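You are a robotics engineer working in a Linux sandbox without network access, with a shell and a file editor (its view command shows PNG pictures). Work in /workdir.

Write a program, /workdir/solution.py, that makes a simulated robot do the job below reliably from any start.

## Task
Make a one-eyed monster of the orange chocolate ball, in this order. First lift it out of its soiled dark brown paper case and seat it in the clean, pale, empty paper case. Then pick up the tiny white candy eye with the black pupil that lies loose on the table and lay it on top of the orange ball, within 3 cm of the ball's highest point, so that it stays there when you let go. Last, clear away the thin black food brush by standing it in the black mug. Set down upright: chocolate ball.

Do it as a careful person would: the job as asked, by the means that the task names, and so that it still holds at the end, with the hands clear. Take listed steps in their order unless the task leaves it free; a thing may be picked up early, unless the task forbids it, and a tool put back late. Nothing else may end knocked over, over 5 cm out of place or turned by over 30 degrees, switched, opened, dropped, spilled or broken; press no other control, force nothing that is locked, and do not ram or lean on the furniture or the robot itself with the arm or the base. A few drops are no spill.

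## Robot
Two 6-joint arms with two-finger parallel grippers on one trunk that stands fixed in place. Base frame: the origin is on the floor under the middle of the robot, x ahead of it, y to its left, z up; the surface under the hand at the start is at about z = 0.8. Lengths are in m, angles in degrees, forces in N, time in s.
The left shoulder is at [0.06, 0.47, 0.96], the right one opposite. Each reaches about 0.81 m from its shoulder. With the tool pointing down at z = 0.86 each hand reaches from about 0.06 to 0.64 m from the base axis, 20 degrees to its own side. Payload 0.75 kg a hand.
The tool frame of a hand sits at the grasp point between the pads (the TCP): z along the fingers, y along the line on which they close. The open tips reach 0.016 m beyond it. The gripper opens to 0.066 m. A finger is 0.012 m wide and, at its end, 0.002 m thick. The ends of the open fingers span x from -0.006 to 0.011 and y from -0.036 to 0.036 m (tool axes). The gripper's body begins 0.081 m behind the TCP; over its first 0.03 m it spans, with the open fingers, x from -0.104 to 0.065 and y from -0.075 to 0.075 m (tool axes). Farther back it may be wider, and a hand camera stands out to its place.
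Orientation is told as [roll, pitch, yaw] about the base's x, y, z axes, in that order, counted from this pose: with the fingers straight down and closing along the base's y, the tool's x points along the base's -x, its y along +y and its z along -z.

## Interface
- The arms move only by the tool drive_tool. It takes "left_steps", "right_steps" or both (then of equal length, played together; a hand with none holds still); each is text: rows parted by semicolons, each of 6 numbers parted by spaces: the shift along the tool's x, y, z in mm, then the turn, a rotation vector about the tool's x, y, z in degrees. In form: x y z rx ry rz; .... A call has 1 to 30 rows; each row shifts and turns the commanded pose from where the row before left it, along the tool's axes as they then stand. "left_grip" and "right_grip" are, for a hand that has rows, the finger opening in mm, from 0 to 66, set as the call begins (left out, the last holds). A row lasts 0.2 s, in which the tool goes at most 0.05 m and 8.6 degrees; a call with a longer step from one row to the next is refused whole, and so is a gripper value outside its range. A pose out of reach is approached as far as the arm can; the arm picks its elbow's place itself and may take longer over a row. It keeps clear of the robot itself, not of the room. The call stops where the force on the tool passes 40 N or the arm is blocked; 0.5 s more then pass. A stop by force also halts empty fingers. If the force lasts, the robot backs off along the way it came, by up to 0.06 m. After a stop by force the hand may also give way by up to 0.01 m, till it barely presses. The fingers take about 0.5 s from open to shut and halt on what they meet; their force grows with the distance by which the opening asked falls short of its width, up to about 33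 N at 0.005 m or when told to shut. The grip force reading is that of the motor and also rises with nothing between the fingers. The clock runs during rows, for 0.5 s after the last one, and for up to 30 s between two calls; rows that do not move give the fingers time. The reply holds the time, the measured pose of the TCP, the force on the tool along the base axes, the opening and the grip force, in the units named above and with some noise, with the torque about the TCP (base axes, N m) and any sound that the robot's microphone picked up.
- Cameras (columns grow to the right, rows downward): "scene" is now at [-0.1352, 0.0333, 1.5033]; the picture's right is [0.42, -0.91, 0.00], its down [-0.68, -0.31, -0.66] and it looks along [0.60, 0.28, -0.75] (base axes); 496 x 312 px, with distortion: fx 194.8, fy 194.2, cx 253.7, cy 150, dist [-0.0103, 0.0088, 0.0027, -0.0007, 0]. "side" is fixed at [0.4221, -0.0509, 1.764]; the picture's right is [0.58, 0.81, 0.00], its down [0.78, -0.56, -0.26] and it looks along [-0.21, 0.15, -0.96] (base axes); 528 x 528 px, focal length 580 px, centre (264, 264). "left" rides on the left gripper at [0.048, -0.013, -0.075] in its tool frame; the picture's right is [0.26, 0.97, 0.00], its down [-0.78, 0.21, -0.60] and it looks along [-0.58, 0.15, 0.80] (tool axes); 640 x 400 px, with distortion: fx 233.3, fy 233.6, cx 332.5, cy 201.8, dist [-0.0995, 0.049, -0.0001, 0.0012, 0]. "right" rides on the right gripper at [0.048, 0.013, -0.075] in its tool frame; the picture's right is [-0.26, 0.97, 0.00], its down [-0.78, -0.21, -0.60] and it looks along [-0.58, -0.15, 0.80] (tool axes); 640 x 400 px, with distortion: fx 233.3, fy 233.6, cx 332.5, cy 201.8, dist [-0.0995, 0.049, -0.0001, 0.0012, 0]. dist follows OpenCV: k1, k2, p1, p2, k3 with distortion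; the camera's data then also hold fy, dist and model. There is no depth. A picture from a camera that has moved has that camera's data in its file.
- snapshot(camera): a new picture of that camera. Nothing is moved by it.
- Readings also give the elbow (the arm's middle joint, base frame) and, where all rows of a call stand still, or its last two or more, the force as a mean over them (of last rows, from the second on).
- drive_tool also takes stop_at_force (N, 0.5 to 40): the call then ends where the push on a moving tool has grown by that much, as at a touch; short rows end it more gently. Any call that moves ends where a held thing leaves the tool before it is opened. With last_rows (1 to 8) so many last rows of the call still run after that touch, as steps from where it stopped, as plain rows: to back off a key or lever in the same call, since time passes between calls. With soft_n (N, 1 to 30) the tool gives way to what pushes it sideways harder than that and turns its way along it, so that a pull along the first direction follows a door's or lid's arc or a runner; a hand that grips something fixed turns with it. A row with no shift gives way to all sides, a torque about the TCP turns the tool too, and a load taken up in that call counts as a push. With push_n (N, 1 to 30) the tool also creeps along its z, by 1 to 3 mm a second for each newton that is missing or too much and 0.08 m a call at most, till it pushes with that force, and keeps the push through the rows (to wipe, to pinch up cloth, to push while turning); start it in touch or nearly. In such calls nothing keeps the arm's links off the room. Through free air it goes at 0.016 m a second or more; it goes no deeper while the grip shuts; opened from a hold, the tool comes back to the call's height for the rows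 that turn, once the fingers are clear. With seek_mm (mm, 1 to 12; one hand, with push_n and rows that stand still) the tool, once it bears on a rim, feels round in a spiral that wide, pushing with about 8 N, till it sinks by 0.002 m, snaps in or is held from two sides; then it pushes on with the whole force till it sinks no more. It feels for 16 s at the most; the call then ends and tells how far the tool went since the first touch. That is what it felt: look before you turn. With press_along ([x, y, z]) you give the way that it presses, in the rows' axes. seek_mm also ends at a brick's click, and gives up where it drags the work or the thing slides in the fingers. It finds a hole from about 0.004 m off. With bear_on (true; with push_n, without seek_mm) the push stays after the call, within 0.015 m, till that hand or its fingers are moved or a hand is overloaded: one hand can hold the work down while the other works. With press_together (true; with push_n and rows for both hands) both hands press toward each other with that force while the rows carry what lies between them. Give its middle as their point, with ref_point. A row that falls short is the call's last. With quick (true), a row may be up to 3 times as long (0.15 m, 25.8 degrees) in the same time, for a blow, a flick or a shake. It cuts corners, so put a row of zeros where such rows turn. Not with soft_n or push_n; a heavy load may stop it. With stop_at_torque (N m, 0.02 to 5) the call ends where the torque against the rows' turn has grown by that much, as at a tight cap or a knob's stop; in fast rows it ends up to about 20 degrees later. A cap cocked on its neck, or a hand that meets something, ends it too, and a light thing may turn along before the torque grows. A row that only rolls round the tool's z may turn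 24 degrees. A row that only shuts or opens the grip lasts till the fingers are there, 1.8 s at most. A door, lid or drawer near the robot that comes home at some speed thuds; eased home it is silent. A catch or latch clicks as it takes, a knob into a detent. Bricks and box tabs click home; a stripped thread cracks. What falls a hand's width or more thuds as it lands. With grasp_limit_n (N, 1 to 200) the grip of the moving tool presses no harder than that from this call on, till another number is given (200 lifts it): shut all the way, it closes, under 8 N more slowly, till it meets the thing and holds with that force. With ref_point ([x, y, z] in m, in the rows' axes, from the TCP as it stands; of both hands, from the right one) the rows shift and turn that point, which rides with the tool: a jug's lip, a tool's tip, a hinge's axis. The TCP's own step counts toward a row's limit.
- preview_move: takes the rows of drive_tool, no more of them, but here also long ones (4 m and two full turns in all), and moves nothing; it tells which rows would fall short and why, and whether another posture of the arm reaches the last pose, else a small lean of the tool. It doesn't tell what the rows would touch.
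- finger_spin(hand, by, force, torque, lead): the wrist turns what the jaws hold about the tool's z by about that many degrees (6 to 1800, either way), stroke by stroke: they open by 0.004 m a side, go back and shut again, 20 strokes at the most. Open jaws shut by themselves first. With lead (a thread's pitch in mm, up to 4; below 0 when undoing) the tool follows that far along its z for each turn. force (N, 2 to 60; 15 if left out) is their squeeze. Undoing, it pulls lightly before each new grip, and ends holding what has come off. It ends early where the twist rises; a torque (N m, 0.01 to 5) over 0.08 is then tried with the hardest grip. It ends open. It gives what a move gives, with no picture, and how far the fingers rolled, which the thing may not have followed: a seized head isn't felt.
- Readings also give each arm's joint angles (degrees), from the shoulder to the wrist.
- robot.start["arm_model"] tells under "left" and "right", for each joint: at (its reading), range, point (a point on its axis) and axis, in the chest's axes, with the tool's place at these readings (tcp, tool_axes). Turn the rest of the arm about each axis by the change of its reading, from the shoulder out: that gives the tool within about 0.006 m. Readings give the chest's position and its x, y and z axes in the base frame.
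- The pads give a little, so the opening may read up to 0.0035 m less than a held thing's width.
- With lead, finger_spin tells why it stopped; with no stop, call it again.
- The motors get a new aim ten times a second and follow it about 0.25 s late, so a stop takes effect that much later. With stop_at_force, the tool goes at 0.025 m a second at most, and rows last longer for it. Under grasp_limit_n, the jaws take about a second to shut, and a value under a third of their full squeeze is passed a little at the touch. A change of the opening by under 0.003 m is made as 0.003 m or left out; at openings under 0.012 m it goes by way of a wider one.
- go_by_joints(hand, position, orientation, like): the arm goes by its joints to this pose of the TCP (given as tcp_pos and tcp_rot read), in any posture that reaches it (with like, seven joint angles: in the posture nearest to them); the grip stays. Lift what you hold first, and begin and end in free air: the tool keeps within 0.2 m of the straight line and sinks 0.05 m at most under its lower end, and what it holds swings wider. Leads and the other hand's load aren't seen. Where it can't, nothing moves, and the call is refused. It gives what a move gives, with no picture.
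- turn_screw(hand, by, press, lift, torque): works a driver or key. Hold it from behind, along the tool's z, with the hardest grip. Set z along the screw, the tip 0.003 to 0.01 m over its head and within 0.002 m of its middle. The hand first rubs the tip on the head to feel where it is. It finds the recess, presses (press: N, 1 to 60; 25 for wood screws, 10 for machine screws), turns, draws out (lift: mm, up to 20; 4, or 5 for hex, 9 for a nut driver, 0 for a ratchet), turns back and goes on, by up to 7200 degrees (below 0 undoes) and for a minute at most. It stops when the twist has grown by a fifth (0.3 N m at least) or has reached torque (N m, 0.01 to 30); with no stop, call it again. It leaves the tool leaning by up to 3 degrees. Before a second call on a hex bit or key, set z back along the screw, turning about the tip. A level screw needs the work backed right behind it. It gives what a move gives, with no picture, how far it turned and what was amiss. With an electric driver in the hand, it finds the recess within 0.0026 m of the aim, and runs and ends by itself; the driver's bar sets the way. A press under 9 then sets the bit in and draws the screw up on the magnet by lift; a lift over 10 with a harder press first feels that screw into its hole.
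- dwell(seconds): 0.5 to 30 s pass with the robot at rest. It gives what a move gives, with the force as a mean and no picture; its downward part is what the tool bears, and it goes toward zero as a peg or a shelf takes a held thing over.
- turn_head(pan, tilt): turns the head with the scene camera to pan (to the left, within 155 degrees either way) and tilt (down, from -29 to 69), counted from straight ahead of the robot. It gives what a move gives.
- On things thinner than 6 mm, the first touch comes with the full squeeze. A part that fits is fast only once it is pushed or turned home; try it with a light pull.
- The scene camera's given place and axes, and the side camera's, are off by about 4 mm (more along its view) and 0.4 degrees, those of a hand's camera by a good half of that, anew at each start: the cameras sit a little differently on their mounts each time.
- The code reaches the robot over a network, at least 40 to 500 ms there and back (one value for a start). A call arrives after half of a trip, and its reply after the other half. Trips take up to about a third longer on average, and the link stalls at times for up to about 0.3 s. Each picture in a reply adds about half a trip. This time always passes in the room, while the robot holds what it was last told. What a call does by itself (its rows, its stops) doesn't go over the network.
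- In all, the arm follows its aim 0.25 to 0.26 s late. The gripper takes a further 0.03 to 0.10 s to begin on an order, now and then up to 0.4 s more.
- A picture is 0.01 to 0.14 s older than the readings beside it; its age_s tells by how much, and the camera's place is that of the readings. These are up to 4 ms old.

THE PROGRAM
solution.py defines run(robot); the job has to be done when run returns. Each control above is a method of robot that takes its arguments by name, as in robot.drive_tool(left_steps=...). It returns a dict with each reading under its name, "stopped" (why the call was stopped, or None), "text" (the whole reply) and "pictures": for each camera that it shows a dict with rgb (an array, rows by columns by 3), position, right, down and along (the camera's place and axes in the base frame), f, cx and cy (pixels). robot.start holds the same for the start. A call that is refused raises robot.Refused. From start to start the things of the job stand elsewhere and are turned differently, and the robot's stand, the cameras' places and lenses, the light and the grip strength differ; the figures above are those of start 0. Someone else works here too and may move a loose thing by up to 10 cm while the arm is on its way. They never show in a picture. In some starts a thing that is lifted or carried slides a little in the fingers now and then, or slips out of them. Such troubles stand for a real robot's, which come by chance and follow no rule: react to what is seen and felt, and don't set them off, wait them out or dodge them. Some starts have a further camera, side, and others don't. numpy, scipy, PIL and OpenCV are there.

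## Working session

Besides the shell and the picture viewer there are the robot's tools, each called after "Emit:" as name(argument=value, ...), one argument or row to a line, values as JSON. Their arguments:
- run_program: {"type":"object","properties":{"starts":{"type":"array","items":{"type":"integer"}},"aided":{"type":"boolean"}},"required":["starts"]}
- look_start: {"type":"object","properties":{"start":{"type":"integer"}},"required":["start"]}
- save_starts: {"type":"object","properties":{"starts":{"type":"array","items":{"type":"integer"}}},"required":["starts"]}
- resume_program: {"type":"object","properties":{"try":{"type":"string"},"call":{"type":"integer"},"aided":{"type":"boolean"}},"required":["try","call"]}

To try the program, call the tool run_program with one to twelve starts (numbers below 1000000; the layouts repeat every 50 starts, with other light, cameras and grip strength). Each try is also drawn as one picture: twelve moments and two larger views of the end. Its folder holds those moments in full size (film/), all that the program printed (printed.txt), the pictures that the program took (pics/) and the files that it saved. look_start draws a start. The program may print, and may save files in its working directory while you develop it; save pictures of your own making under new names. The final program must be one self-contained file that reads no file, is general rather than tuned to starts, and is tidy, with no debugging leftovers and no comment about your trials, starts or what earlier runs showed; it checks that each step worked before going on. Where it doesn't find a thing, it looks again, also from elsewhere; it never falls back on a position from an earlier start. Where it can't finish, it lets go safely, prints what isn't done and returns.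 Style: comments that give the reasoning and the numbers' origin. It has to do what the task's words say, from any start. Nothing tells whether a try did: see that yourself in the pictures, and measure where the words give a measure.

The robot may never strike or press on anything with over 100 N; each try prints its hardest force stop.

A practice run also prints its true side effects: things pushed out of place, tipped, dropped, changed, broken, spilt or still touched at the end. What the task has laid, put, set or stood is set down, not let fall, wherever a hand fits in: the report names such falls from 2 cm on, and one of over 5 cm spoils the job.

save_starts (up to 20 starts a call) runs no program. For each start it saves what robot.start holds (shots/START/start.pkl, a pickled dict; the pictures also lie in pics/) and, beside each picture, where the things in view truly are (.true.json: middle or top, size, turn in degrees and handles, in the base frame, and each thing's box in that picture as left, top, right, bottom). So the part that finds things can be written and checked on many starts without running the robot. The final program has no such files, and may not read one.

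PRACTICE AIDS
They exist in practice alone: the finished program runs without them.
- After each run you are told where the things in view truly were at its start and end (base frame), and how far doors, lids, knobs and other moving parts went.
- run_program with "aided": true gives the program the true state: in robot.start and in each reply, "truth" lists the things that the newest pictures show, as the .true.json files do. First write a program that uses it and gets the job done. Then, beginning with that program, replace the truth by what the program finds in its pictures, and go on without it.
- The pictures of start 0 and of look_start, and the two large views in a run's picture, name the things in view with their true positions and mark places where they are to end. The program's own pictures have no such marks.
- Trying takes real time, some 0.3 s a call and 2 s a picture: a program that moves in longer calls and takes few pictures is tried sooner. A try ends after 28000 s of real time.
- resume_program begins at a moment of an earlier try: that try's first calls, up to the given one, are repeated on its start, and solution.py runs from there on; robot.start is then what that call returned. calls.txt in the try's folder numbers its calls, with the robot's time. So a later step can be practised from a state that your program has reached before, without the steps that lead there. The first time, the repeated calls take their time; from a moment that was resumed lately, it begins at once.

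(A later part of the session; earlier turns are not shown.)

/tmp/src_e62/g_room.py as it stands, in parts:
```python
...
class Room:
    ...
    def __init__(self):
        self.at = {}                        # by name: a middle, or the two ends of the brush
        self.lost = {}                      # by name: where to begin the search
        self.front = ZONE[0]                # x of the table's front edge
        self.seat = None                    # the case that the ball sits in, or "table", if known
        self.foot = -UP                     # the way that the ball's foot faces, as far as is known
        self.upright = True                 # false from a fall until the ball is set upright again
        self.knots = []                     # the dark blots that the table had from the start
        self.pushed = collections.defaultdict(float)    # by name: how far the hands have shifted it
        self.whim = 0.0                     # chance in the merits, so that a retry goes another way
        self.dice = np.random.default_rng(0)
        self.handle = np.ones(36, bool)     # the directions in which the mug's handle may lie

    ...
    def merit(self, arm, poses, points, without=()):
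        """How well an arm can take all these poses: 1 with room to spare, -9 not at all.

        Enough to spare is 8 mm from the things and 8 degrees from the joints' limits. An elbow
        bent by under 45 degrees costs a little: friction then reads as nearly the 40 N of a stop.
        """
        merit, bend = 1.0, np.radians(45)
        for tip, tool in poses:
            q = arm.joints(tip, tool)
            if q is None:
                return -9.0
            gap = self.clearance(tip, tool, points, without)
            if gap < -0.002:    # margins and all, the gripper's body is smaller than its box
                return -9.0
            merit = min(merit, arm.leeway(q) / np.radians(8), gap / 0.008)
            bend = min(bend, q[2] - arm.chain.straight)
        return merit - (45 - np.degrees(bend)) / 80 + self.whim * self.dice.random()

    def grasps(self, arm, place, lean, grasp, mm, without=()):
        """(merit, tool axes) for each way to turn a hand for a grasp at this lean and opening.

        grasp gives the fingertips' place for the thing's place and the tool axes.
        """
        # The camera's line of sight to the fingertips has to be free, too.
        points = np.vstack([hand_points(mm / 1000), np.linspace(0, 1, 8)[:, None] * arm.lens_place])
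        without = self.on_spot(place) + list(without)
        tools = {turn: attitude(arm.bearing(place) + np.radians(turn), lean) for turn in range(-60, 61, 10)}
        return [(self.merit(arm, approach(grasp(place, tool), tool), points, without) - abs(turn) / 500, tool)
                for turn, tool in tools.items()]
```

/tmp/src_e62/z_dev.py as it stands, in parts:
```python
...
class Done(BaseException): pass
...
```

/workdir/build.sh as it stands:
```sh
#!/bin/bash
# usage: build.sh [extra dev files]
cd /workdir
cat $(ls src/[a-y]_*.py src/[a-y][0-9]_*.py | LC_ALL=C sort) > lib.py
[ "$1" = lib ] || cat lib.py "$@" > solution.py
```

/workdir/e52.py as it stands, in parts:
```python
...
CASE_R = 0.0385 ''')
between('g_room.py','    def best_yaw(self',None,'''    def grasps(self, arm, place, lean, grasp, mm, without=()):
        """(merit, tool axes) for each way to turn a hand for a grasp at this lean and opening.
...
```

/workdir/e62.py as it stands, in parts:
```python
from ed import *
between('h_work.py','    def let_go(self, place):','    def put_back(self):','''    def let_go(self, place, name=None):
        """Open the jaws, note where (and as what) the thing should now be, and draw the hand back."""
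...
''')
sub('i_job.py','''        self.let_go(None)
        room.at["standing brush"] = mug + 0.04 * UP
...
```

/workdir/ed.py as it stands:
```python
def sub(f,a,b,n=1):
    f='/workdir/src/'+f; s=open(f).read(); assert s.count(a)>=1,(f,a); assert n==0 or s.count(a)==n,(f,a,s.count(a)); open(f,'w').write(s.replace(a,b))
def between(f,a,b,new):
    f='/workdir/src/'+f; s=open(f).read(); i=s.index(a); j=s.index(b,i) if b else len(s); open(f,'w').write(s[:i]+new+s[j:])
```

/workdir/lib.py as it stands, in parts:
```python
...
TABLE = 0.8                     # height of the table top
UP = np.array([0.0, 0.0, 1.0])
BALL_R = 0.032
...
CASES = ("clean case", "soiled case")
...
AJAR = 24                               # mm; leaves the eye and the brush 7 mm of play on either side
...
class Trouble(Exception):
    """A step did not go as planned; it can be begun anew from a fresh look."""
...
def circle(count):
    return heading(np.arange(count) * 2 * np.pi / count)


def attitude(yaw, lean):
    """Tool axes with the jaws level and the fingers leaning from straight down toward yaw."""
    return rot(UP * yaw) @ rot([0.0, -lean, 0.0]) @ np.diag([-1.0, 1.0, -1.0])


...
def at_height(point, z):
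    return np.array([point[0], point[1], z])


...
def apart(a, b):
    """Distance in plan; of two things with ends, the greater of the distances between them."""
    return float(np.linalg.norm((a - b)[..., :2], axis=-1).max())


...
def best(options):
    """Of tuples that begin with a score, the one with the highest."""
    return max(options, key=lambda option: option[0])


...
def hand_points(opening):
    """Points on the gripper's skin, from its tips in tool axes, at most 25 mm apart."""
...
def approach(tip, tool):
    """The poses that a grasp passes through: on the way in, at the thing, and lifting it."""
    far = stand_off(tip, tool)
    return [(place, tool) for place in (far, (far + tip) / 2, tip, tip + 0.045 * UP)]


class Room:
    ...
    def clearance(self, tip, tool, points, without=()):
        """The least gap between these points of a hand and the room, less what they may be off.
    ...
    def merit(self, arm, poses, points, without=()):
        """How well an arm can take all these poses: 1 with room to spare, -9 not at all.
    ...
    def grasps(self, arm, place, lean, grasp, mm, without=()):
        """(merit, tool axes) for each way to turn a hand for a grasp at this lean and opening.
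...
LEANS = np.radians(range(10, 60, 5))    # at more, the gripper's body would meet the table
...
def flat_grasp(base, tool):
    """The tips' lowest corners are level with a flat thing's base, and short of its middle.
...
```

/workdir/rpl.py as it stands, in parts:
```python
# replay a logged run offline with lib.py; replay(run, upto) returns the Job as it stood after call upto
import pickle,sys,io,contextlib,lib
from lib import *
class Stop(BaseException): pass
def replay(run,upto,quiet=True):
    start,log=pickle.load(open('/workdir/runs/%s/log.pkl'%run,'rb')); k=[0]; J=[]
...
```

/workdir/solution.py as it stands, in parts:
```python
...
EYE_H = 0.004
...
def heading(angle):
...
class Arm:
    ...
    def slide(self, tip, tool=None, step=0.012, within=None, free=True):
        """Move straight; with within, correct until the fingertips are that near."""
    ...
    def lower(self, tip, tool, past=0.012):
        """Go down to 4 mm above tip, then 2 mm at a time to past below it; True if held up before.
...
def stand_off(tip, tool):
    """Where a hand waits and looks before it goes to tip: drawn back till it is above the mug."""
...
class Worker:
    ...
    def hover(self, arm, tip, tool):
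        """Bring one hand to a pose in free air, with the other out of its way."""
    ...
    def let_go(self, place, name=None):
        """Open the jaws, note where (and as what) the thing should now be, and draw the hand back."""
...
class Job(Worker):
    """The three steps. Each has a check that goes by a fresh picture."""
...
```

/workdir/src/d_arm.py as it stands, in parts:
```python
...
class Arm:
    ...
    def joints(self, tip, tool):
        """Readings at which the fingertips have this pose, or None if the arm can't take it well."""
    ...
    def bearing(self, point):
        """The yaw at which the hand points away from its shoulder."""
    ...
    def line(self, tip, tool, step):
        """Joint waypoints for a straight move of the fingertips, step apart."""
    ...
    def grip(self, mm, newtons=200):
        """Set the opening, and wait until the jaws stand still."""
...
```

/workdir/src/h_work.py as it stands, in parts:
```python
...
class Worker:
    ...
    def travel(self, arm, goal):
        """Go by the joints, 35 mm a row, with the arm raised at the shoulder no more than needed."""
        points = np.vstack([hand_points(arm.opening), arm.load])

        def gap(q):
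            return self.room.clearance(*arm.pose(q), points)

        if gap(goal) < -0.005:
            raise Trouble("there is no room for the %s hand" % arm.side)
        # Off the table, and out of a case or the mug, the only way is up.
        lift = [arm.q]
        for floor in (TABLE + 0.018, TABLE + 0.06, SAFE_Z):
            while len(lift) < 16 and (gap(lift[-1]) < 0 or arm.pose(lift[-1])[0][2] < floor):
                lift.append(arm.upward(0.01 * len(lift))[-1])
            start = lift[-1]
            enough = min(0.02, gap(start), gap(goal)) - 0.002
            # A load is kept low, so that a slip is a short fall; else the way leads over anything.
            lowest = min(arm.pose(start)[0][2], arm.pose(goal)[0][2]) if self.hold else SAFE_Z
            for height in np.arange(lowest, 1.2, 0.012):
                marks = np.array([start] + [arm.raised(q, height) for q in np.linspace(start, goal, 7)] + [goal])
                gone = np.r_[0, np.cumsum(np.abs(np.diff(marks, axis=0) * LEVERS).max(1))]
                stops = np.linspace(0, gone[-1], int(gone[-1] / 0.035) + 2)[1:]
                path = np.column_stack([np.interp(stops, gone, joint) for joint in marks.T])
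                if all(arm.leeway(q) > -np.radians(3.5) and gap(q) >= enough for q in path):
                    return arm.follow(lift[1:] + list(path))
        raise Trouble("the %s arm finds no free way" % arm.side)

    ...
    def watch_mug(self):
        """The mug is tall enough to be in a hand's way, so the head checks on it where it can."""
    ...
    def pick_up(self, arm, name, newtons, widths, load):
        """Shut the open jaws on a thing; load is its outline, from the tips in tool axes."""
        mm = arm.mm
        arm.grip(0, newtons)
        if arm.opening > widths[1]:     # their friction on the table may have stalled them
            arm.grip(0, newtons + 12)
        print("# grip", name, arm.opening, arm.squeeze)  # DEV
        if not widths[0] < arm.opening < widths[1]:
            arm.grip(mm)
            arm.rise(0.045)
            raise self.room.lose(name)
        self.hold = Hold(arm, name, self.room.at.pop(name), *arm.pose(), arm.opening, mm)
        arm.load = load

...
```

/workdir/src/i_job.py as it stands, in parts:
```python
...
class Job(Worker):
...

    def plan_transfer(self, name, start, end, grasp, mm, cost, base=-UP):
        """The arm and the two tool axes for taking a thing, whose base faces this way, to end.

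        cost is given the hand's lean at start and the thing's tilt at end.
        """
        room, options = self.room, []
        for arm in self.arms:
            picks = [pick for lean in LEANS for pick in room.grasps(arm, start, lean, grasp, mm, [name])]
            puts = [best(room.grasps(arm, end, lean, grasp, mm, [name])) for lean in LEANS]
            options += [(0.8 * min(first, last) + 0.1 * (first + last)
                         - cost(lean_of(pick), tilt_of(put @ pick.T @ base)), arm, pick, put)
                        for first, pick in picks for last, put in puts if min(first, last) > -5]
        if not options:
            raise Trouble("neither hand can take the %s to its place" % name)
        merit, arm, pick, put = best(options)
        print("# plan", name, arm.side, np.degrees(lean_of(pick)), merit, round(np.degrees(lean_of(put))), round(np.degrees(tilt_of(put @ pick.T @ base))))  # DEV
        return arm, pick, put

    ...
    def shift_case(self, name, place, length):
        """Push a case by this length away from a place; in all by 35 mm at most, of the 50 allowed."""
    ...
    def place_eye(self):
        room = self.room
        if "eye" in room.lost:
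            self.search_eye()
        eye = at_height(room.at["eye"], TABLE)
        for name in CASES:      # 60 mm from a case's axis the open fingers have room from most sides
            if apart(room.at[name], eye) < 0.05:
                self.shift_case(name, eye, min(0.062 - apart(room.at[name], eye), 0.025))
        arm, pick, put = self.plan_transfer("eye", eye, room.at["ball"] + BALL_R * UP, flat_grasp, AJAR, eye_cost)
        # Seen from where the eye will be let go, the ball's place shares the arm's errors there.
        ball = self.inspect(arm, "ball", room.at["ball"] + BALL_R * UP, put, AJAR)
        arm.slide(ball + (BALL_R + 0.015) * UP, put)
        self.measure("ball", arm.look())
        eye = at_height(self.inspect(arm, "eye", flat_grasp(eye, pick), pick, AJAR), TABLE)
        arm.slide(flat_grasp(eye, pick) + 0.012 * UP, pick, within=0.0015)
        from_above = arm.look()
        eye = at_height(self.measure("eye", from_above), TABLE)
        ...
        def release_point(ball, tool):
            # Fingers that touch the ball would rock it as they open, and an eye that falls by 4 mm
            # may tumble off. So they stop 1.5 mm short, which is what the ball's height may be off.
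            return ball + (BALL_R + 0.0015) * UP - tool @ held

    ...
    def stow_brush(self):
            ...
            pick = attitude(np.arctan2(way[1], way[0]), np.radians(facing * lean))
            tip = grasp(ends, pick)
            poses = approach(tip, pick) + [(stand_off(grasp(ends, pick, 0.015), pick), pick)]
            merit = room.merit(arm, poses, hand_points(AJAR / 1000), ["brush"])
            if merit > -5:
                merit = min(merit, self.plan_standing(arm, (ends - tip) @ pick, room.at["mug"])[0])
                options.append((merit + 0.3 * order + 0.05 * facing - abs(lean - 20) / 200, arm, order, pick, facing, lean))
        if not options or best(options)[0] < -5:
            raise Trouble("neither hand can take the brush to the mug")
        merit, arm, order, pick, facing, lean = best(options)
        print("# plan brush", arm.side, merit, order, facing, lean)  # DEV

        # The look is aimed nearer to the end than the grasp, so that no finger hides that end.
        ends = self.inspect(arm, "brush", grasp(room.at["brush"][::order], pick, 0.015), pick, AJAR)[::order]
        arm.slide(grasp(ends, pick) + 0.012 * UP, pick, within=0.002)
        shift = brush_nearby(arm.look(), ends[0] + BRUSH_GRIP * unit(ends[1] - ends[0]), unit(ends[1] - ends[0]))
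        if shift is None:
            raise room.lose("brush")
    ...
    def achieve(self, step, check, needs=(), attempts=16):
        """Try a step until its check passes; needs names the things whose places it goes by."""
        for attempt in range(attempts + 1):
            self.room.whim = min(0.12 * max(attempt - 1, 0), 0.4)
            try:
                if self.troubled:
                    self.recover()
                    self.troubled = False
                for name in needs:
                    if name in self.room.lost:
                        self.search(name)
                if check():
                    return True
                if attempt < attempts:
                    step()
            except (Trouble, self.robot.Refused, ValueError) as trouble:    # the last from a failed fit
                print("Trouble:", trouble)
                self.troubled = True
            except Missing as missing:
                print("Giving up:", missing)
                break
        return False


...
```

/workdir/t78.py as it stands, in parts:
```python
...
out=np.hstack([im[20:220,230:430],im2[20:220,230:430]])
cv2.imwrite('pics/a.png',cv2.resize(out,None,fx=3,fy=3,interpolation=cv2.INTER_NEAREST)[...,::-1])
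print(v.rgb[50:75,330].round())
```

```bash
cd /workdir && sed -n '/^134/,/^150/p' runs/030_start51/out.txt | cut -c1-150 | head -20; python t60.py 030_start51:135-150 | cut -c1-120; ./build.sh lib; cat > t80.py <<'E'
from rpl import *
import sys
J=replay(sys.argv[1],int(sys.argv[2])); room=J.room
print({k:np.round(1000*v).astype(int).tolist() for k,v in room.at.items()},room.pushed)
eye=at_height(room.at['eye'],TABLE); room.whim=0
for arm in J.arms:
    print(arm.side,'put',[round(best(room.grasps(arm,room.at['ball']+BALL_R*UP,lean,flat_grasp,AJAR,['eye']))[0],1) for lean in LEANS])
    for lean in LEANS:
        row=[]
        for m,tool in room.grasps(arm,eye,lean,flat_grasp,AJAR,['eye']):
            ps=approach(flat_grasp(eye,tool),tool)
            pts=np.vstack([hand_points(.024), np.linspace(0, 1, 8)[:, None] * arm.lens_place])
            row.append('  --' if any(arm.joints(*p) is None for p in ps) else '%4.0f'%(1000*min(room.clearance(*p,pts,['eye']) for p in ps)))
        print('%3.0f'%np.degrees(lean),''.join(row))
E
timeout 500 python t80.py 030_start51 160
```

```text
134 # search eye [np.float64(0.37399213910102846), array([441.38,  -3.82, 804.  ])]
134 # plan eye left 20.0 0.8117695759776701 20 0
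136 # sight ball [array([ 0.18, -0.4 , -1.78]), array([ 0.17, -0.4 , -1.78]), array([ 0.18, -0.4 , -1.78])]
137 # sight mug [array([-1., -3.,  0.])]
137 # mug contrast 0.8946726638759267
139 # sight ball [array([-0.02,  0.02, -0.16]), array([-0.02,  0.02, -0.16]), array([-0.02,  0.02, -0.16])]
141 # sight eye [array([-0.32, -0.74, -0.  ])]
142 # sight mug [array([0., 0., 0.]), array([-20.,  -8.,   0.])]
142 # mug contrast 0.9113136678343511
144 # sight eye []
144 Trouble: the eye isn't where it was
150 # search eye [np.float64(0.37411357164382936), array([508.27, -40.89, 804.  ])]
51 135 t260.2 rows 8  0.0244 0.0 [446, 91, 946] B [462, 70, 833] 0 E [436, -1, 802] 0 
51 138 t263.1 rows 8  0.0244 0.1 [461, 74, 895] B [462, 70, 833] 0 E [436, -1, 802] 0 
51 140 t265.6 rows 8  0.0244 0.1 [401, 14, 932] B [462, 70, 833] 0 E [436, -1, 802] 0 
51 143 t269.4 rows 13  0.0244 0.1 [439, -4, 830] B [462, 70, 833] 0 E [503, -39, 802] 0 
51 145 t270.6 rows 1  0.0659 0.0 [293, -351, 1067] B [462, 70, 833] 0 E [503, -39, 802] 0 
51 146 t273.5 rows 11  0.0244 0.0 [439, -3, 874] B [462, 70, 833] 0 E [503, -39, 802] 0 
51 147 t278.9 rows 24  0.0244 0.1 [301, 455, 1064] B [462, 70, 833] 0 E [503, -39, 802] 0 
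51 148 t279.8 rows 1  0.0659 0.0 [293, -350, 1065] B [462, 70, 833] 0 E [503, -39, 802] 0 
51 149 t283.9 rows 17  0.0659 0.1 [426, -52, 937] B [462, 70, 833] 0 E [503, -39, 802] 0 
{'mug': [454, 202, 895], 'soiled case': [486, -90, 829], 'clean case': [467, 68, 829], 'brush': [[371, 87, 803], [283, -38, 803]], 'ball': [467, 68, 833], 'eye': [508, -41, 804]} defaultdict(<class 'float'>, {})
right put [-9.0, -9.0, -9.0, -9.0, np.float64(0.8), np.float64(0.9), np.float64(1.0), np.float64(1.0), np.float64(1.0), np.float64(1.0)]
 10   --  --  -- -11 -10  -7  -3  -2  -3  -4  --  --  --
 15   -- -12 -12 -12 -11  -8  -4  -4  -5  -6  -6  -7  --
 20  -12 -13 -13 -13 -13  -9  -5  -5  -7  -7  -7  -8 -12
 25  -11 -14 -14 -14 -14 -11  -7  -7  -8  -9  -9  -9 -13
 30  -11 -14 -15 -15 -15 -12  -8  -8  -9 -10 -10 -11 -14
 35  -11 -14 -16 -17 -16 -13  -9  -9 -11 -11 -11 -12 -15
 40  -11 -14 -17 -18 -16 -14 -13 -13 -13 -13 -13 -13 -16
 45  -10 -14 -17 -18 -17 -15  -- -16 -16 -16 -16 -16 -16
 50  -10 -16 -17 -18 -18 -16  -- -19 -19 -19 -19 -19 -17
 55  -11 -16 -19 -19 -19 -19  -- -23 -23 -23 -23 -22 -20
left put [np.float64(1.0), np.float64(1.0), np.float64(1.0), np.float64(1.0), np.float64(1.0), np.float64(1.0), np.float64(1.0), np.float64(1.0), np.float64(0.9), np.float64(0.9)]
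 10   --  --  --  --  --  --  --  --  --  --  --  --  --
 15   --  --  --  --  --  --  --  --  --  --  --  --  --
 20   --  --  --  --  --  --  --  --  --  --  --  --  --
 25   --  --  --  --  --  --  -9  --  --  --  --  --  --
 30   --  --  -- -10 -11 -11 -17 -15 -15 -10  --  --  --
 35   --  -- -23 -20 -19 -20 -23 -22 -20 -10 -14  --  --
 40   --  -- -27 -28 -28 -29 -28 -28 -22 -10 -13  --  --
 45   --  -- -29 -31 -32 -32 -30 -28 -26 -13 -13  --  --
 50   --  -- -29 -33 -33 -34  -- -27 -31 -13 -15  --  --
 55   --  -- -34 -33 -34  --  --  -- -31 -15 -14  --  --
```

```bash
cd /workdir && rm -rf src && cp -r /tmp/src_e62 src && cat > e63.py <<'E'
from ed import *
sub('h_work.py','''        arm.grip(0, newtons)
        print("# grip"''','''        arm.grip(0, newtons)
        if arm.opening > widths[1]:     # their friction on the table may have stalled them
            arm.grip(0, newtons + 12)
        print("# grip"''')
E
python e63.py && ./build.sh lib && cat > t81.py <<'E'
from rpl import *
import sys,re,time
ims=[]
for run in sys.argv[1:]:
    n=[int(l[:3]) for l in open('runs/%s/out.txt'%run) if 'plan eye' in l][0]
    J=replay(run,n); room=J.room; room.whim=0
    ball=room.at['ball']
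    okput=[any(best(room.grasps(arm,ball+BALL_R*UP,lean,flat_grasp,AJAR,['eye']))[0]>-5 for lean in LEANS) for arm in J.arms]
    xs=np.arange(.24,.62,.015); ys=np.arange(ball[1]-.2,ball[1]+.25,.015)
    room.at.pop('eye')
    im=np.zeros((len(xs),len(ys),3),np.uint8)
    pts=[np.vstack([hand_points(AJAR/1000), np.linspace(0, 1, 8)[:, None] * arm.lens_place]) for arm in J.arms]
    for i,x in enumerate(xs):
        for j,y in enumerate(ys):
            e=np.array([x,y,TABLE])
            if apart(e,room.at['mug'])<.043 or min(apart(e,room.at[c]) for c in CASES)<.03: im[i,j]=60; continue
            ok=False
            for k,arm in enumerate(J.arms):
                if not okput[k]: continue
                for lean in LEANS[[0,2,4,6,8]]:
                    for turn in (0,-20,20,-40,40,-60,60):
                        tool=attitude(arm.bearing(e)+np.radians(turn),lean)
                        if room.merit(arm,approach(flat_grasp(e,tool),tool),pts[k])>-5: ok=True;break
                    if ok: break
                if ok: break
            im[i,j]=(0,160,0) if ok else (200,0,0)
    im=cv2.resize(im,None,fx=14,fy=14,interpolation=cv2.INTER_NEAREST)
    P=lambda p:(int((p[1]-ys[0])/.015*14+7),int((p[0]-xs[0])/.015*14+7))
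    for k in('mug',)+CASES: cv2.circle(im,P(room.at[k]),int(.039/.015*14),(255,255,255),1)
    cv2.line(im,P(room.at['brush'][0]),P(room.at['brush'][1]),(0,0,0),2)
    ims.append(im[::-1,::-1][:,:420])
cv2.imwrite('pics/a.png',np.hstack(ims)[...,::-1])
E
timeout 570 python t81.py 030_start51 030_start3 030_start23
```

```text
(no output)
```

View /workdir/pics/a.png

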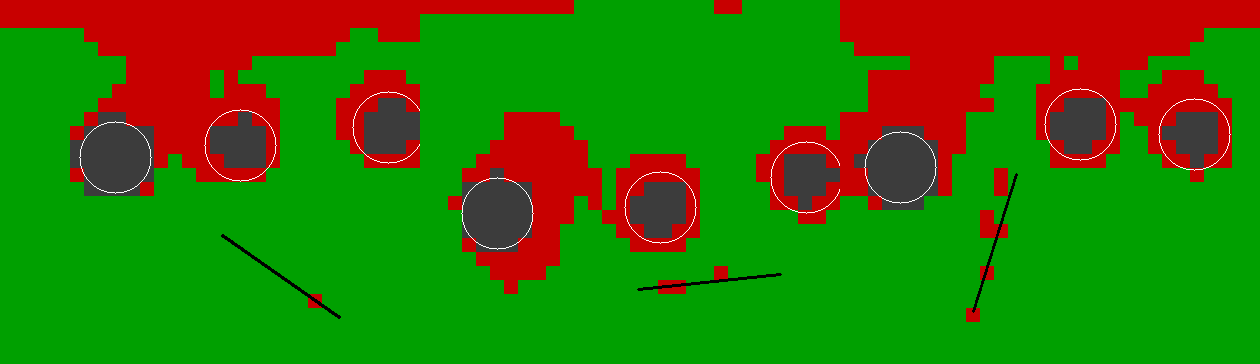

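```bash
cd /workdir && cat > t81.py <<'E'
from rpl import *
import sys,re,time
ims=[]
for run in sys.argv[1:]:
    n=[int(l[:3]) for l in open('runs/%s/out.txt'%run) if 'plan eye' in l][0]
    J=replay(run,n); room=J.room; room.whim=0
    ball=room.at['ball']
    xs=np.arange(.36,.62,.015); ys=np.arange(ball[1]-.17,ball[1]+.28,.015)
    room.at.pop('eye')
    im=np.zeros((len(xs),len(ys),3),np.uint8)
    pts=[np.vstack([hand_points(AJAR/1000), np.linspace(0, 1, 8)[:, None] * arm.lens_place]) for arm in J.arms]
    for i,x in enumerate(xs):
        for j,y in enumerate(ys):
            e=np.array([x,y,TABLE])
            if apart(e,room.at['mug'])<.043 or min(apart(e,room.at[c]) for c in CASES)<.03: im[i,j]=60; continue
            g=-1
            for k,arm in enumerate(J.arms):
                for lean in np.radians([0,10,20,30,40,50]):
                    for turn in (0,-20,20,-40,40,-60,60,-85,85):
                        if g>-.002: break
                        tool=attitude(arm.bearing(e)+np.radians(turn),lean)
                        ps=approach(flat_grasp(e,tool),tool)
                        c=room.clearance(*ps[2],pts[k])
                        if c>g and all(arm.joints(*p) is not None for p in ps): g=max(g,min(room.clearance(*p,pts[k]) for p in ps))
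            im[i,j]=(0,160,0) if g>-.002 else (200,200,0) if g>-.008 else (230,120,0) if g>-.014 else (200,0,0) if g>-1 else (0,0,200)
    im=cv2.resize(im,None,fx=14,fy=14,interpolation=cv2.INTER_NEAREST)
    P=lambda p:(int((p[1]-ys[0])/.015*14+7),int((p[0]-xs[0])/.015*14+7))
    for k in('mug',)+CASES: cv2.circle(im,P(room.at[k]),int(.039/.015*14),(255,255,255),1)
    for s in room.at['mug']+.058*circle(36)[room.handle]: cv2.circle(im,P(s),2,(255,255,255),-1)
    cv2.line(im,P(room.at['brush'][0]),P(room.at['brush'][1]),(0,0,0),2)
    ims.append(im[::-1,::-1][:,:420])
cv2.imwrite('pics/a.png',np.hstack(ims)[...,::-1])
E
timeout 570 python t81.py 030_start51 030_start3 030_start23
```

```text
(no output)
```

View /workdir/pics/a.png

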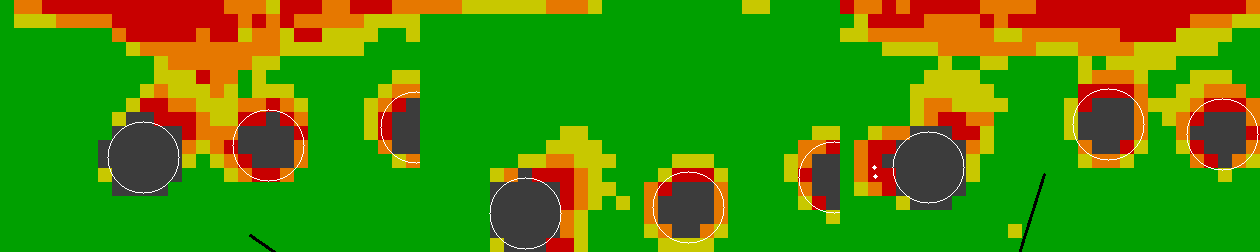

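```bash
cd /workdir && cat > e64.py <<'E'
from ed import *
sub('g_room.py','''        self.dice = np''','''        self.daring = 0.0                   # how much of the margins a plan may use up
        self.dice = np''')
sub('g_room.py','''            if gap < -0.002:    # margins and all, the gripper's body is smaller than its box''','''            if gap < -0.002 - self.daring:      # margins and all, the gripper is smaller than its box''')
sub('g_room.py','''        tools = {turn: attitude(arm.bearing(place) + np.radians(turn), lean) for turn in range(-60, 61, 10)}
''','''        most = 90 if self.daring else 60
        tools = {turn: attitude(arm.bearing(place) + np.radians(turn), lean)
                 for turn in range(-most, most + 1, 10)}
''')
sub('h_work.py','if gap(goal) < -0.005:','if gap(goal) < -0.005 - self.room.daring:')
sub('i_job.py','''            raise Trouble("neither hand can take the %s to its place" % name)
''','''            raise self.cornered(name)
''')
sub('i_job.py','''            raise Trouble("neither hand can take the brush to the mug")
''','''            raise self.cornered("brush")
''')
sub('i_job.py','''    def plan_transfer(self''','''    def cornered(self, name):
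        """No grasp has room. Unless the mug has gone meanwhile, the next may pass closer by things."""
        self.watch_mug()
        self.room.daring = min(self.room.daring + 0.004, 0.012)
        return Trouble("neither hand can take the %s to its place" % name)

    def plan_transfer(self''')
sub('i_job.py','''            if apart(room.at[name], eye) < 0.05:
                self.shift_case(name, eye, min(0.062 - apart(room.at[name], eye), 0.025))
''','''            spare = apart(room.at[name], eye) - 2 * room.daring
            if spare < 0.05:
                self.shift_case(name, eye, min(0.062 - spare, 0.025))
''')
sub('i_job.py','''        for attempt in range(attempts + 1):
''','''        self.room.daring = 0.0
        for attempt in range(attempts + 1):
''')
sub('i_job.py','''So they stop 1.5 mm short, which is what the ball's height may be off.
            return ball + (BALL_R + 0.0015)''','''So they stop between the two; heights are known to about 1 mm.
            return ball + (BALL_R + 0.0018)''')
E
python e64.py && ./dev.sh 030_start51 150
```

```text
(no output)
```

```bash
cd /workdir && cat x3.py; cat x4.py
```

```text
# test hook: the first DROPS carries let the eye fall on purpose
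_carry = Job.carry_low
def _drop(self, arm, tip, tool):
    k = self.__dict__.setdefault('drops', 0)
    if k >= 4:
        return _carry(self, arm, tip, tool)
    self.drops += 1
    rng = np.random.default_rng(int(abs(tip[0] * 1e6)) + k)
    way = unit(at_height(arm.pose()[0] - tip, 0)) @ rot(UP * rng.uniform(-0.6, 0.6))
    self.hover(arm, tip + rng.uniform(0.02, 0.06) * way + 0.004 * UP, tool)
    arm.grip(24); arm.grip(0)
    raise Trouble('TEST drop')
Job.carry_low = _drop


# test hook: the first carry of the ball is cut short on purpose
_deliver = Job.deliver
def _drop(self, name, go_to, find):
    k = self.__dict__.setdefault('carries', 0)
    if name != 'clean case': return _deliver(self, name, go_to, find)
    self.carries += 1
    if k >= 6: raise Done
    if k: return _deliver(self, name, go_to, find)
    arm = self.hold.arm; rng = np.random.default_rng(int(abs(arm.pose()[0][0] * 1e6)) + k)
    tip, tool = arm.pose(); ball = self.hold.place; other = max((self.room.at[c] for c in CASES), key=lambda c: apart(c, ball))
    way = unit(at_height(other - ball, 0)); far = rng.uniform(0.0, 1.0) * apart(other, ball)
    self.hover(arm, at_height(self.hold.tip + far * way, self.hold.tip[2] + 0.042), tool)
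    arm.grip(66)
    arm.grip(0)
    raise Trouble('TEST drop')
Job.deliver = _drop
Job.place_eye = lambda self: (_ for _ in ()).throw(Done())
```

```bash
cd /workdir && cat > x6.py <<'E'


# test hook: the first carry lays the eye in a tight place
_carry = Job.carry_low
def _lay(self, arm, tip, tool):
    if self.__dict__.setdefault('lays', 0):
        return _carry(self, arm, tip, tool)
    self.lays += 1
    room = self.room; rng = np.random.default_rng(int(abs(tip[0] * 1e6)))
    for _ in range(400):
        spot = at_height((room.at['mug'] if rng.random() < 0.8 else room.at['ball']) + rng.uniform(0.05, 0.11) * heading(rng.uniform(-3.1, 3.1)), TABLE)
        room.daring = 0.014
        m, t = best(o for lean in LEANS[:5] for o in room.grasps(arm, spot + 0.004 * UP, lean, flat_grasp, AJAR))
        if m < -5 or m > -0.3: continue
        room.daring = 0.0
        if any(best(room.grasps(a, spot, lean, flat_grasp, AJAR))[0] > -5 for a in self.arms for lean in LEANS[::2]): continue
        break
    room.daring = 0.014
    print('TEST lay', spot, m)
    self.hover(arm, stand_off(flat_grasp(spot, t), t), t)
    arm.slide(flat_grasp(spot, t) + 0.012 * UP, t)
    arm.lower(flat_grasp(spot, t) + 0.003 * UP, t, 0)
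    self.let_go(spot + EYE_H * UP)
    room.daring = 0.0
    raise Trouble('TEST laid')
Job.carry_low = _lay
Job.stow_brush = lambda self: (_ for _ in ()).throw(Done())
E
./build.sh src/z_dev.py x6.py && python -c "import ast;ast.parse(open('solution.py').read());print('ok')"
```

```text
ok
```

Emit:
run_program(
  starts=[1,4,6,11,12,14],
  aided=true,
)

```text
start 1: the program ran to its end; ended at 585 s after 280 calls; force stops 0; side effects: none; picture: runs/031_start1/film.png
truly, at the start (base frame, m): chocolate bomb middle [0.48, -0.09, 0.833], turned -90.0 degrees; paper case middle [0.458, 0.07, 0.814], turned -174.0 degrees; candy eye middle [0.445, -0.008, 0.802], turned -169.0 degrees; food brush middle [0.322, 0.027, 0.803], turned -125.0 degrees; mug middle [0.464, 0.215, 0.847], turned 43.0 degrees; soiled paper case middle [0.48, -0.09, 0.814], turned -90.0 degrees
truly, at the end (base frame, m): chocolate bomb middle [0.459, 0.068, 0.833], turned -78.0 degrees; paper case middle [0.458, 0.07, 0.814], turned -174.0 degrees; candy eye middle [0.459, 0.069, 0.867], turned -162.0 degrees; food brush middle [0.322, 0.027, 0.803], turned -125.0 degrees; mug middle [0.464, 0.218, 0.847], turned 40.0 degrees; soiled paper case middle [0.478, -0.088, 0.814], turned -89.0 degrees; left eye of the bomb middle [0.706, 0.06, 0.866], turned -79.0 degrees; right eye of the bomb middle [0.713, 0.044, 0.866], turned -116.0 degrees; chocolate bomb with eyes middle [0.712, 0.053, 0.833], turned -90.0 degrees; paper case of the bomb with eyes middle [0.712, 0.05, 0.815], turned -70.0 degrees; skeleton hand ornament middle [0.698, 0.217, 0.821], turned -90.0 degrees; small bowl middle [0.767, -0.006, 0.82], turned -90.0 degrees; round piping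 nozzle middle [0.572, -0.394, 0.814], turned -4.0 degrees; string lights middle [0.811, 0.078, 0.81]; round-tip piping bag middle [0.569, -0.488, 0.82]; left table drawer middle [0.521, 0.37, 0.683], slid to 0.0 (shut 0.0, open 0.36)
truly, parts that move: right table drawer slides from 0 (shut) to 360 (open) mm: 0 at the start, 0 to 0 on the way, 0 at the end; left table drawer slides from 0 (shut) to 360 (open) mm: 0 at the start, 0 to 0 on the way, 0 at the end; remote off button slides from 0 (shut) to 2 (open) mm: -0 at the start, -0 to -0 on the way, -0 at the end; remote on button slides from 0 (shut) to 2 (open) mm: -0 at the start, -0 to -0 on the way, -0 at the end; string lights switch slides from -12 (shut) to 0 (open) mm: -0 at the start, -0 to -0 on the way, -0 at the end
 81 TEST lay [0.52 0.12 0.8 ] -0.5708658722758396
 90 Trouble: TEST laid
 94 Trouble: neither hand can take the eye to its place
129 Trouble: the eye isn't where it was
155 Trouble: the eye isn't where it was
180 Trouble: the eye isn't where it was
205 Trouble: the eye isn't where it was
240 Trouble: the eye isn't where it was

start 4: the program ran to its end; ended at 347 s after 170 calls; force stops 0; side effects: none; picture: runs/031_start4/film.png
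truly, at the start (base frame, m): chocolate bomb middle [0.48, -0.09, 0.833], turned -90.0 degrees; paper case middle [0.449, 0.045, 0.814], turned -71.0 degrees; candy eye middle [0.323, -0.011, 0.802], turned -53.0 degrees; food brush middle [0.33, 0.2, 0.803], turned -142.0 degrees; mug middle [0.468, 0.299, 0.847], turned 113.0 degrees; soiled paper case middle [0.48, -0.09, 0.814], turned -90.0 degrees
truly, at the end (base frame, m): chocolate bomb middle [0.447, 0.042, 0.833], turned -79.0 degrees; paper case middle [0.449, 0.045, 0.814], turned -71.0 degrees; candy eye middle [0.448, 0.042, 0.867], turned -26.0 degrees; food brush middle [0.33, 0.2, 0.803], turned -142.0 degrees; mug middle [0.468, 0.301, 0.847], turned 112.0 degrees; soiled paper case middle [0.48, -0.089, 0.814], turned -90.0 degrees; chocolate bomb with eyes middle [0.711, 0.053, 0.833], turned -90.0 degrees; paper case of the bomb with eyes middle [0.712, 0.05, 0.815], turned -70.0 degrees; skeleton hand ornament middle [0.698, 0.217, 0.821], turned -90.0 degrees; small bowl middle [0.767, -0.006, 0.82], turned -90.0 degrees; round piping nozzle middle [0.572, -0.394, 0.814], turned -4.0 degrees; round-tip piping bag middle [0.569, -0.488, 0.82]; string lights middle [0.811, 0.078, 0.81]; short flameless candle middle [0.748, -0.188, 0.875], turned -50.0 degrees; bat stopper middle [0.859, 0.003, 0.934], turned -95.0 degrees; lace cloth middle [0.837, 0.08, 0.8], its own corners [[0.538, 0.48, 0.8], [0.538, -0.32, 0.8], [1.135, -0.32, 0.8], [1.135, 0.48, 0.8]], 100% lying open
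truly, parts that move: right table drawer slides from 0 (shut) to 360 (open) mm: 0 at the start, 0 to 0 on the way, 0 at the end; left table drawer slides from 0 (shut) to 360 (open) mm: 0 at the start, 0 to 0 on the way, 0 at the end; string lights switch slides from -12 (shut) to 0 (open) mm: -0 at the start, -0 to -0 on the way, -0 at the end; remote off button slides from 0 (shut) to 2 (open) mm: -0 at the start, -0 to -0 on the way, -0 at the end; remote on button slides from 0 (shut) to 2 (open) mm: -0 at the start, -0 to -0 on the way, -0 at the end
 87 TEST lay [0.5  0.23 0.8 ] -1.125599405791614
 95 Trouble: TEST laid
 99 Trouble: neither hand can take the eye to its place
132 Trouble: the eye isn't where it was

start 6: the program ran to its end; ended at 1088 s after 470 calls; force stops 0; side effects: none; picture: runs/031_start6/film.png
truly, at the start (base frame, m): chocolate bomb middle [0.48, -0.04, 0.833], turned -90.0 degrees; paper case middle [0.448, 0.076, 0.814], turned -179.0 degrees; candy eye middle [0.316, 0.109, 0.802], turned 76.0 degrees; food brush middle [0.354, 0.205, 0.803], turned -91.0 degrees; mug middle [0.478, 0.257, 0.847], turned -74.0 degrees; round-tip piping bag middle [0.569, -0.438, 0.82]; teaspoon middle [0.63, -0.62, 0.807], turned 0.0 degrees; soiled paper case middle [0.48, -0.04, 0.814], turned -90.0 degrees; grass-tip piping bag middle [0.652, -0.438, 0.821]; round piping nozzle middle [0.572, -0.344, 0.814], turned -4.0 degrees; left eye of the bomb middle [0.705, 0.11, 0.866], turned -79.0 degrees
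truly, at the end (base frame, m): chocolate bomb middle [0.443, 0.079, 0.833], turned -87.0 degrees; paper case middle [0.445, 0.077, 0.814], turned 178.0 degrees; candy eye middle [0.497, -0.008, 0.802], turned 39.0 degrees; food brush middle [0.354, 0.205, 0.803], turned -91.0 degrees; mug middle [0.478, 0.257, 0.847], turned -74.0 degrees; round piping nozzle middle [0.572, -0.344, 0.814], turned -4.0 degrees; round-tip piping bag middle [0.569, -0.438, 0.82]; grass piping nozzle middle [0.651, -0.344, 0.814], turned -177.0 degrees; soiled paper case middle [0.474, -0.042, 0.814], turned -89.0 degrees; grass-tip piping bag middle [0.652, -0.438, 0.821]; remote off button middle [0.616, 0.62, 0.815], slid to -0.0 (shut 0.0, open 0.002); left table drawer middle [0.521, 0.42, 0.683], slid to 0.0 (shut 0.0, open 0.36)
truly, parts that move: remote off button slides from 0 (shut) to 2 (open) mm: -0 at the start, -0 to -0 on the way, -0 at the end; left table drawer slides from 0 (shut) to 360 (open) mm: 0 at the start, 0 to 0 on the way, 0 at the end; right table drawer slides from 0 (shut) to 360 (open) mm: 0 at the start, 0 to 0 on the way, 0 at the end; remote on button slides from 0 (shut) to 2 (open) mm: -0 at the start, -0 to -0 on the way, -0 at the end; string lights switch slides from -12 (shut) to 0 (open) mm: -0 at the start, -0 to -0 on the way, -0 at the end
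 hand can take the eye to its place
115 Trouble: the eye isn't where it was
121 Trouble: neither hand can take the eye to its place
125 Trouble: neither hand can take the eye to its place
135 Trouble: the eye isn't where it was
160 Trouble: the eye isn't where it was
271 Trouble: the eye isn't where it was
287 Trouble: the eye isn't where it was
317 Trouble: the eye isn't where it was
337 Trouble: the eye isn't where it was
359 Trouble: the eye isn't where it was
389 Trouble: the eye isn't where it was
411 Trouble: the eye isn't where it was
438 Trouble: the eye isn't where it was
465 Trouble: the eye isn't where it was
469 Not done: laying the eye on the ball; standing the brush in the mug

start 11: the program ran to its end; ended at 276 s after 138 calls; force stops 0; side effects: none; picture: runs/031_start11/film.png
truly, at the start (base frame, m): chocolate bomb middle [0.48, -0.04, 0.833], turned -90.0 degrees; paper case middle [0.439, 0.071, 0.814], turned -55.0 degrees; food brush middle [0.349, 0.226, 0.803], turned 48.0 degrees; mug middle [0.484, 0.306, 0.847], turned 76.0 degrees; soiled paper case middle [0.48, -0.04, 0.814], turned -90.0 degrees
truly, at the end (base frame, m): chocolate bomb middle [0.438, 0.071, 0.833], turned -81.0 degrees; paper case middle [0.439, 0.071, 0.814], turned -55.0 degrees; candy eye middle [0.438, 0.069, 0.867], turned 63.0 degrees; food brush middle [0.349, 0.226, 0.803], turned 48.0 degrees; mug middle [0.485, 0.306, 0.847], turned 76.0 degrees; soiled paper case middle [0.479, -0.04, 0.814], turned -90.0 degrees; left eye of the bomb middle [0.705, 0.11, 0.866], turned -79.0 degrees; right eye of the bomb middle [0.713, 0.093, 0.866], turned -116.0 degrees; chocolate bomb with eyes middle [0.711, 0.103, 0.833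], turned -90.0 degrees; paper case of the bomb with eyes middle [0.712, 0.1, 0.815], turned -70.0 degrees; small bowl middle [0.767, 0.044, 0.82], turned -90.0 degrees; skeleton hand ornament middle [0.698, 0.267, 0.821], turned -90.0 degrees; round piping nozzle middle [0.572, -0.344, 0.814], turned -4.0 degrees; round-tip piping bag middle [0.569, -0.438, 0.82]; short flameless candle middle [0.748, -0.138, 0.875], turned -50.0 degrees; string lights middle [0.811, 0.128, 0.81]
truly, parts that move: remote off button slides from 0 (shut) to 2 (open) mm: -0 at the start, -0 to -0 on the way, -0 at the end; left table drawer slides from 0 (shut) to 360 (open) mm: 0 at the start, 0 to 0 on the way, 0 at the end; right table drawer slides from 0 (shut) to 360 (open) mm: 0 at the start, 0 to 0 on the way, 0 at the end; remote on button slides from 0 (shut) to 2 (open) mm: -0 at the start, -0 to -0 on the way, -0 at the end
 91 TEST lay [0.47 0.35 0.8 ] -1.1007509529463881
 98 Trouble: TEST laid
102 Trouble: neither hand can take the eye to its place
105 Trouble: neither hand can take the eye to its place

start 12: the program ran to its end; ended at 253 s after 139 calls; force stops 0; side effects: none; picture: runs/031_start12/film.png
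truly, at the start (base frame, m): chocolate bomb middle [0.48, -0.09, 0.833], turned -90.0 degrees; paper case middle [0.469, 0.039, 0.814], turned 131.0 degrees; food brush middle [0.325, 0.119, 0.803], turned -102.0 degrees; mug middle [0.454, 0.261, 0.847], turned -37.0 degrees; soiled paper case middle [0.48, -0.09, 0.814], turned -90.0 degrees
truly, at the end (base frame, m): chocolate bomb middle [0.47, 0.041, 0.833], turned -81.0 degrees; paper case middle [0.469, 0.039, 0.814], turned 131.0 degrees; candy eye middle [0.483, 0.219, 0.802], turned -74.0 degrees; food brush middle [0.325, 0.119, 0.803], turned -102.0 degrees; mug middle [0.454, 0.262, 0.847], turned -37.0 degrees; round piping nozzle middle [0.572, -0.394, 0.814], turned -4.0 degrees; round-tip piping bag middle [0.569, -0.488, 0.82]; soiled paper case middle [0.48, -0.09, 0.814], turned -90.0 degrees; remote off button middle [0.616, 0.57, 0.815], slid to -0.0 (shut 0.0, open 0.002); grass piping nozzle middle [0.651, -0.394, 0.814], turned -177.0 degrees; candle remote middle [0.63, 0.57, 0.807], turned -90.0 degrees; right table drawer middle [0.521, -0.27, 0.683], slid to 0.0 (shut 0.0, open 0.36); grass-tip piping bag middle [0.652, -0.488, 0.821]
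truly, parts that move: right table drawer slides from 0 (shut) to 360 (open) mm: 0 at the start, 0 to 0 on the way, 0 at the end; remote off button slides from 0 (shut) to 2 (open) mm: -0 at the start, -0 to -0 on the way, -0 at the end; remote on button slides from 0 (shut) to 2 (open) mm: -0 at the start, -0 to -0 on the way, -0 at the end; left table drawer slides from 0 (shut) to 360 (open) mm: 0 at the start, 0 to 0 on the way, 0 at the end; string lights switch slides from -12 (shut) to 0 (open) mm: -0 at the start, -0 to -0 on the way, -0 at the end
o its place
106 Trouble: neither hand can take the eye to its place
109 Trouble: neither hand can take the eye to its place
112 Trouble: neither hand can take the eye to its place
115 Trouble: neither hand can take the eye to its place
118 Trouble: neither hand can take the eye to its place
121 Trouble: neither hand can take the eye to its place
124 Trouble: neither hand can take the eye to its place
127 Trouble: neither hand can take the eye to its place
130 Trouble: neither hand can take the eye to its place
133 Trouble: neither hand can take the eye to its place
136 Trouble: neither hand can take the eye to its place
138 Not done: laying the eye on the ball; standing the brush in the mug

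start 14: the program ran to its end; ended at 608 s after 362 calls; force stops 0; side effects: none; picture: runs/031_start14/film.png
truly, at the start (base frame, m): chocolate bomb middle [0.43, -0.14, 0.833], turned -90.0 degrees; paper case middle [0.409, 0.007, 0.814], turned -114.0 degrees; candy eye middle [0.293, -0.171, 0.802], turned 93.0 degrees; food brush middle [0.29, 0.135, 0.803], turned 25.0 degrees; mug middle [0.438, 0.169, 0.847], turned -83.0 degrees; soiled paper case middle [0.43, -0.14, 0.814], turned -90.0 degrees
truly, at the end (base frame, m): chocolate bomb middle [0.406, 0.007, 0.833], turned -78.0 degrees; paper case middle [0.409, 0.007, 0.814], turned -114.0 degrees; candy eye middle [0.409, 0.013, 0.866], turned 17.0 degrees; food brush middle [0.29, 0.135, 0.803], turned 25.0 degrees; mug middle [0.438, 0.171, 0.847], turned -84.0 degrees; soiled paper case middle [0.43, -0.14, 0.814], turned -90.0 degrees; left eye of the bomb middle [0.66, 0.015, 0.867], turned -79.0 degrees; right eye of the bomb middle [0.667, -0.001, 0.867], turned -116.0 degrees; chocolate bomb with eyes middle [0.666, 0.008, 0.834], turned -90.0 degrees; paper case of the bomb with eyes middle [0.666, 0.005, 0.815], turned -70.0 degrees; skeleton hand ornament middle [0.648, 0.168, 0.821], turned -90.0 degrees; round piping nozzle middle [0.522, -0.444, 0.814], turned -4.0 degrees; small bowl middle [0.717, -0.056, 0.82], turned -90.0 degrees; round-tip piping bag middle [0.519, -0.538, 0.82]; string lights middle [0.761, 0.028, 0.81]; left table drawer middle [0.471, 0.32, 0.683], slid to 0.0 (shut 0.0, open 0.36)
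truly, parts that move: right table drawer slides from 0 (shut) to 360 (open) mm: 0 at the start, 0 to 0 on the way, 0 at the end; remote off button slides from 0 (shut) to 2 (open) mm: -0 at the start, -0 to -0 on the way, -0 at the end; remote on button slides from 0 (shut) to 2 (open) mm: -0 at the start, -0 to -0 on the way, -0 at the end; left table drawer slides from 0 (shut) to 360 (open) mm: 0 at the start, 0 to 0 on the way, 0 at the end; dial turns from 0 (shut) to 355 (open) degrees: 0 at the start, 0 to 0 on the way, 0 at the end; string lights switch slides from -12 (shut) to 0 (open) mm: -0 at the start, -0 to -0 on the way, -0 at the end
 83 TEST lay [0.47 0.09 0.8 ] -2.252840468750967
 90 Trouble: TEST laid
 94 Trouble: neither hand can take the eye to its place
127 Trouble: the eye isn't where it was
154 Trouble: the eye isn't where it was
179 Trouble: the eye isn't where it was
219 Trouble: the eye isn't where it was
258 Trouble: the eye isn't where it was
282 Trouble: the eye isn't where it was
317 Trouble: the eye isn't where it was
```

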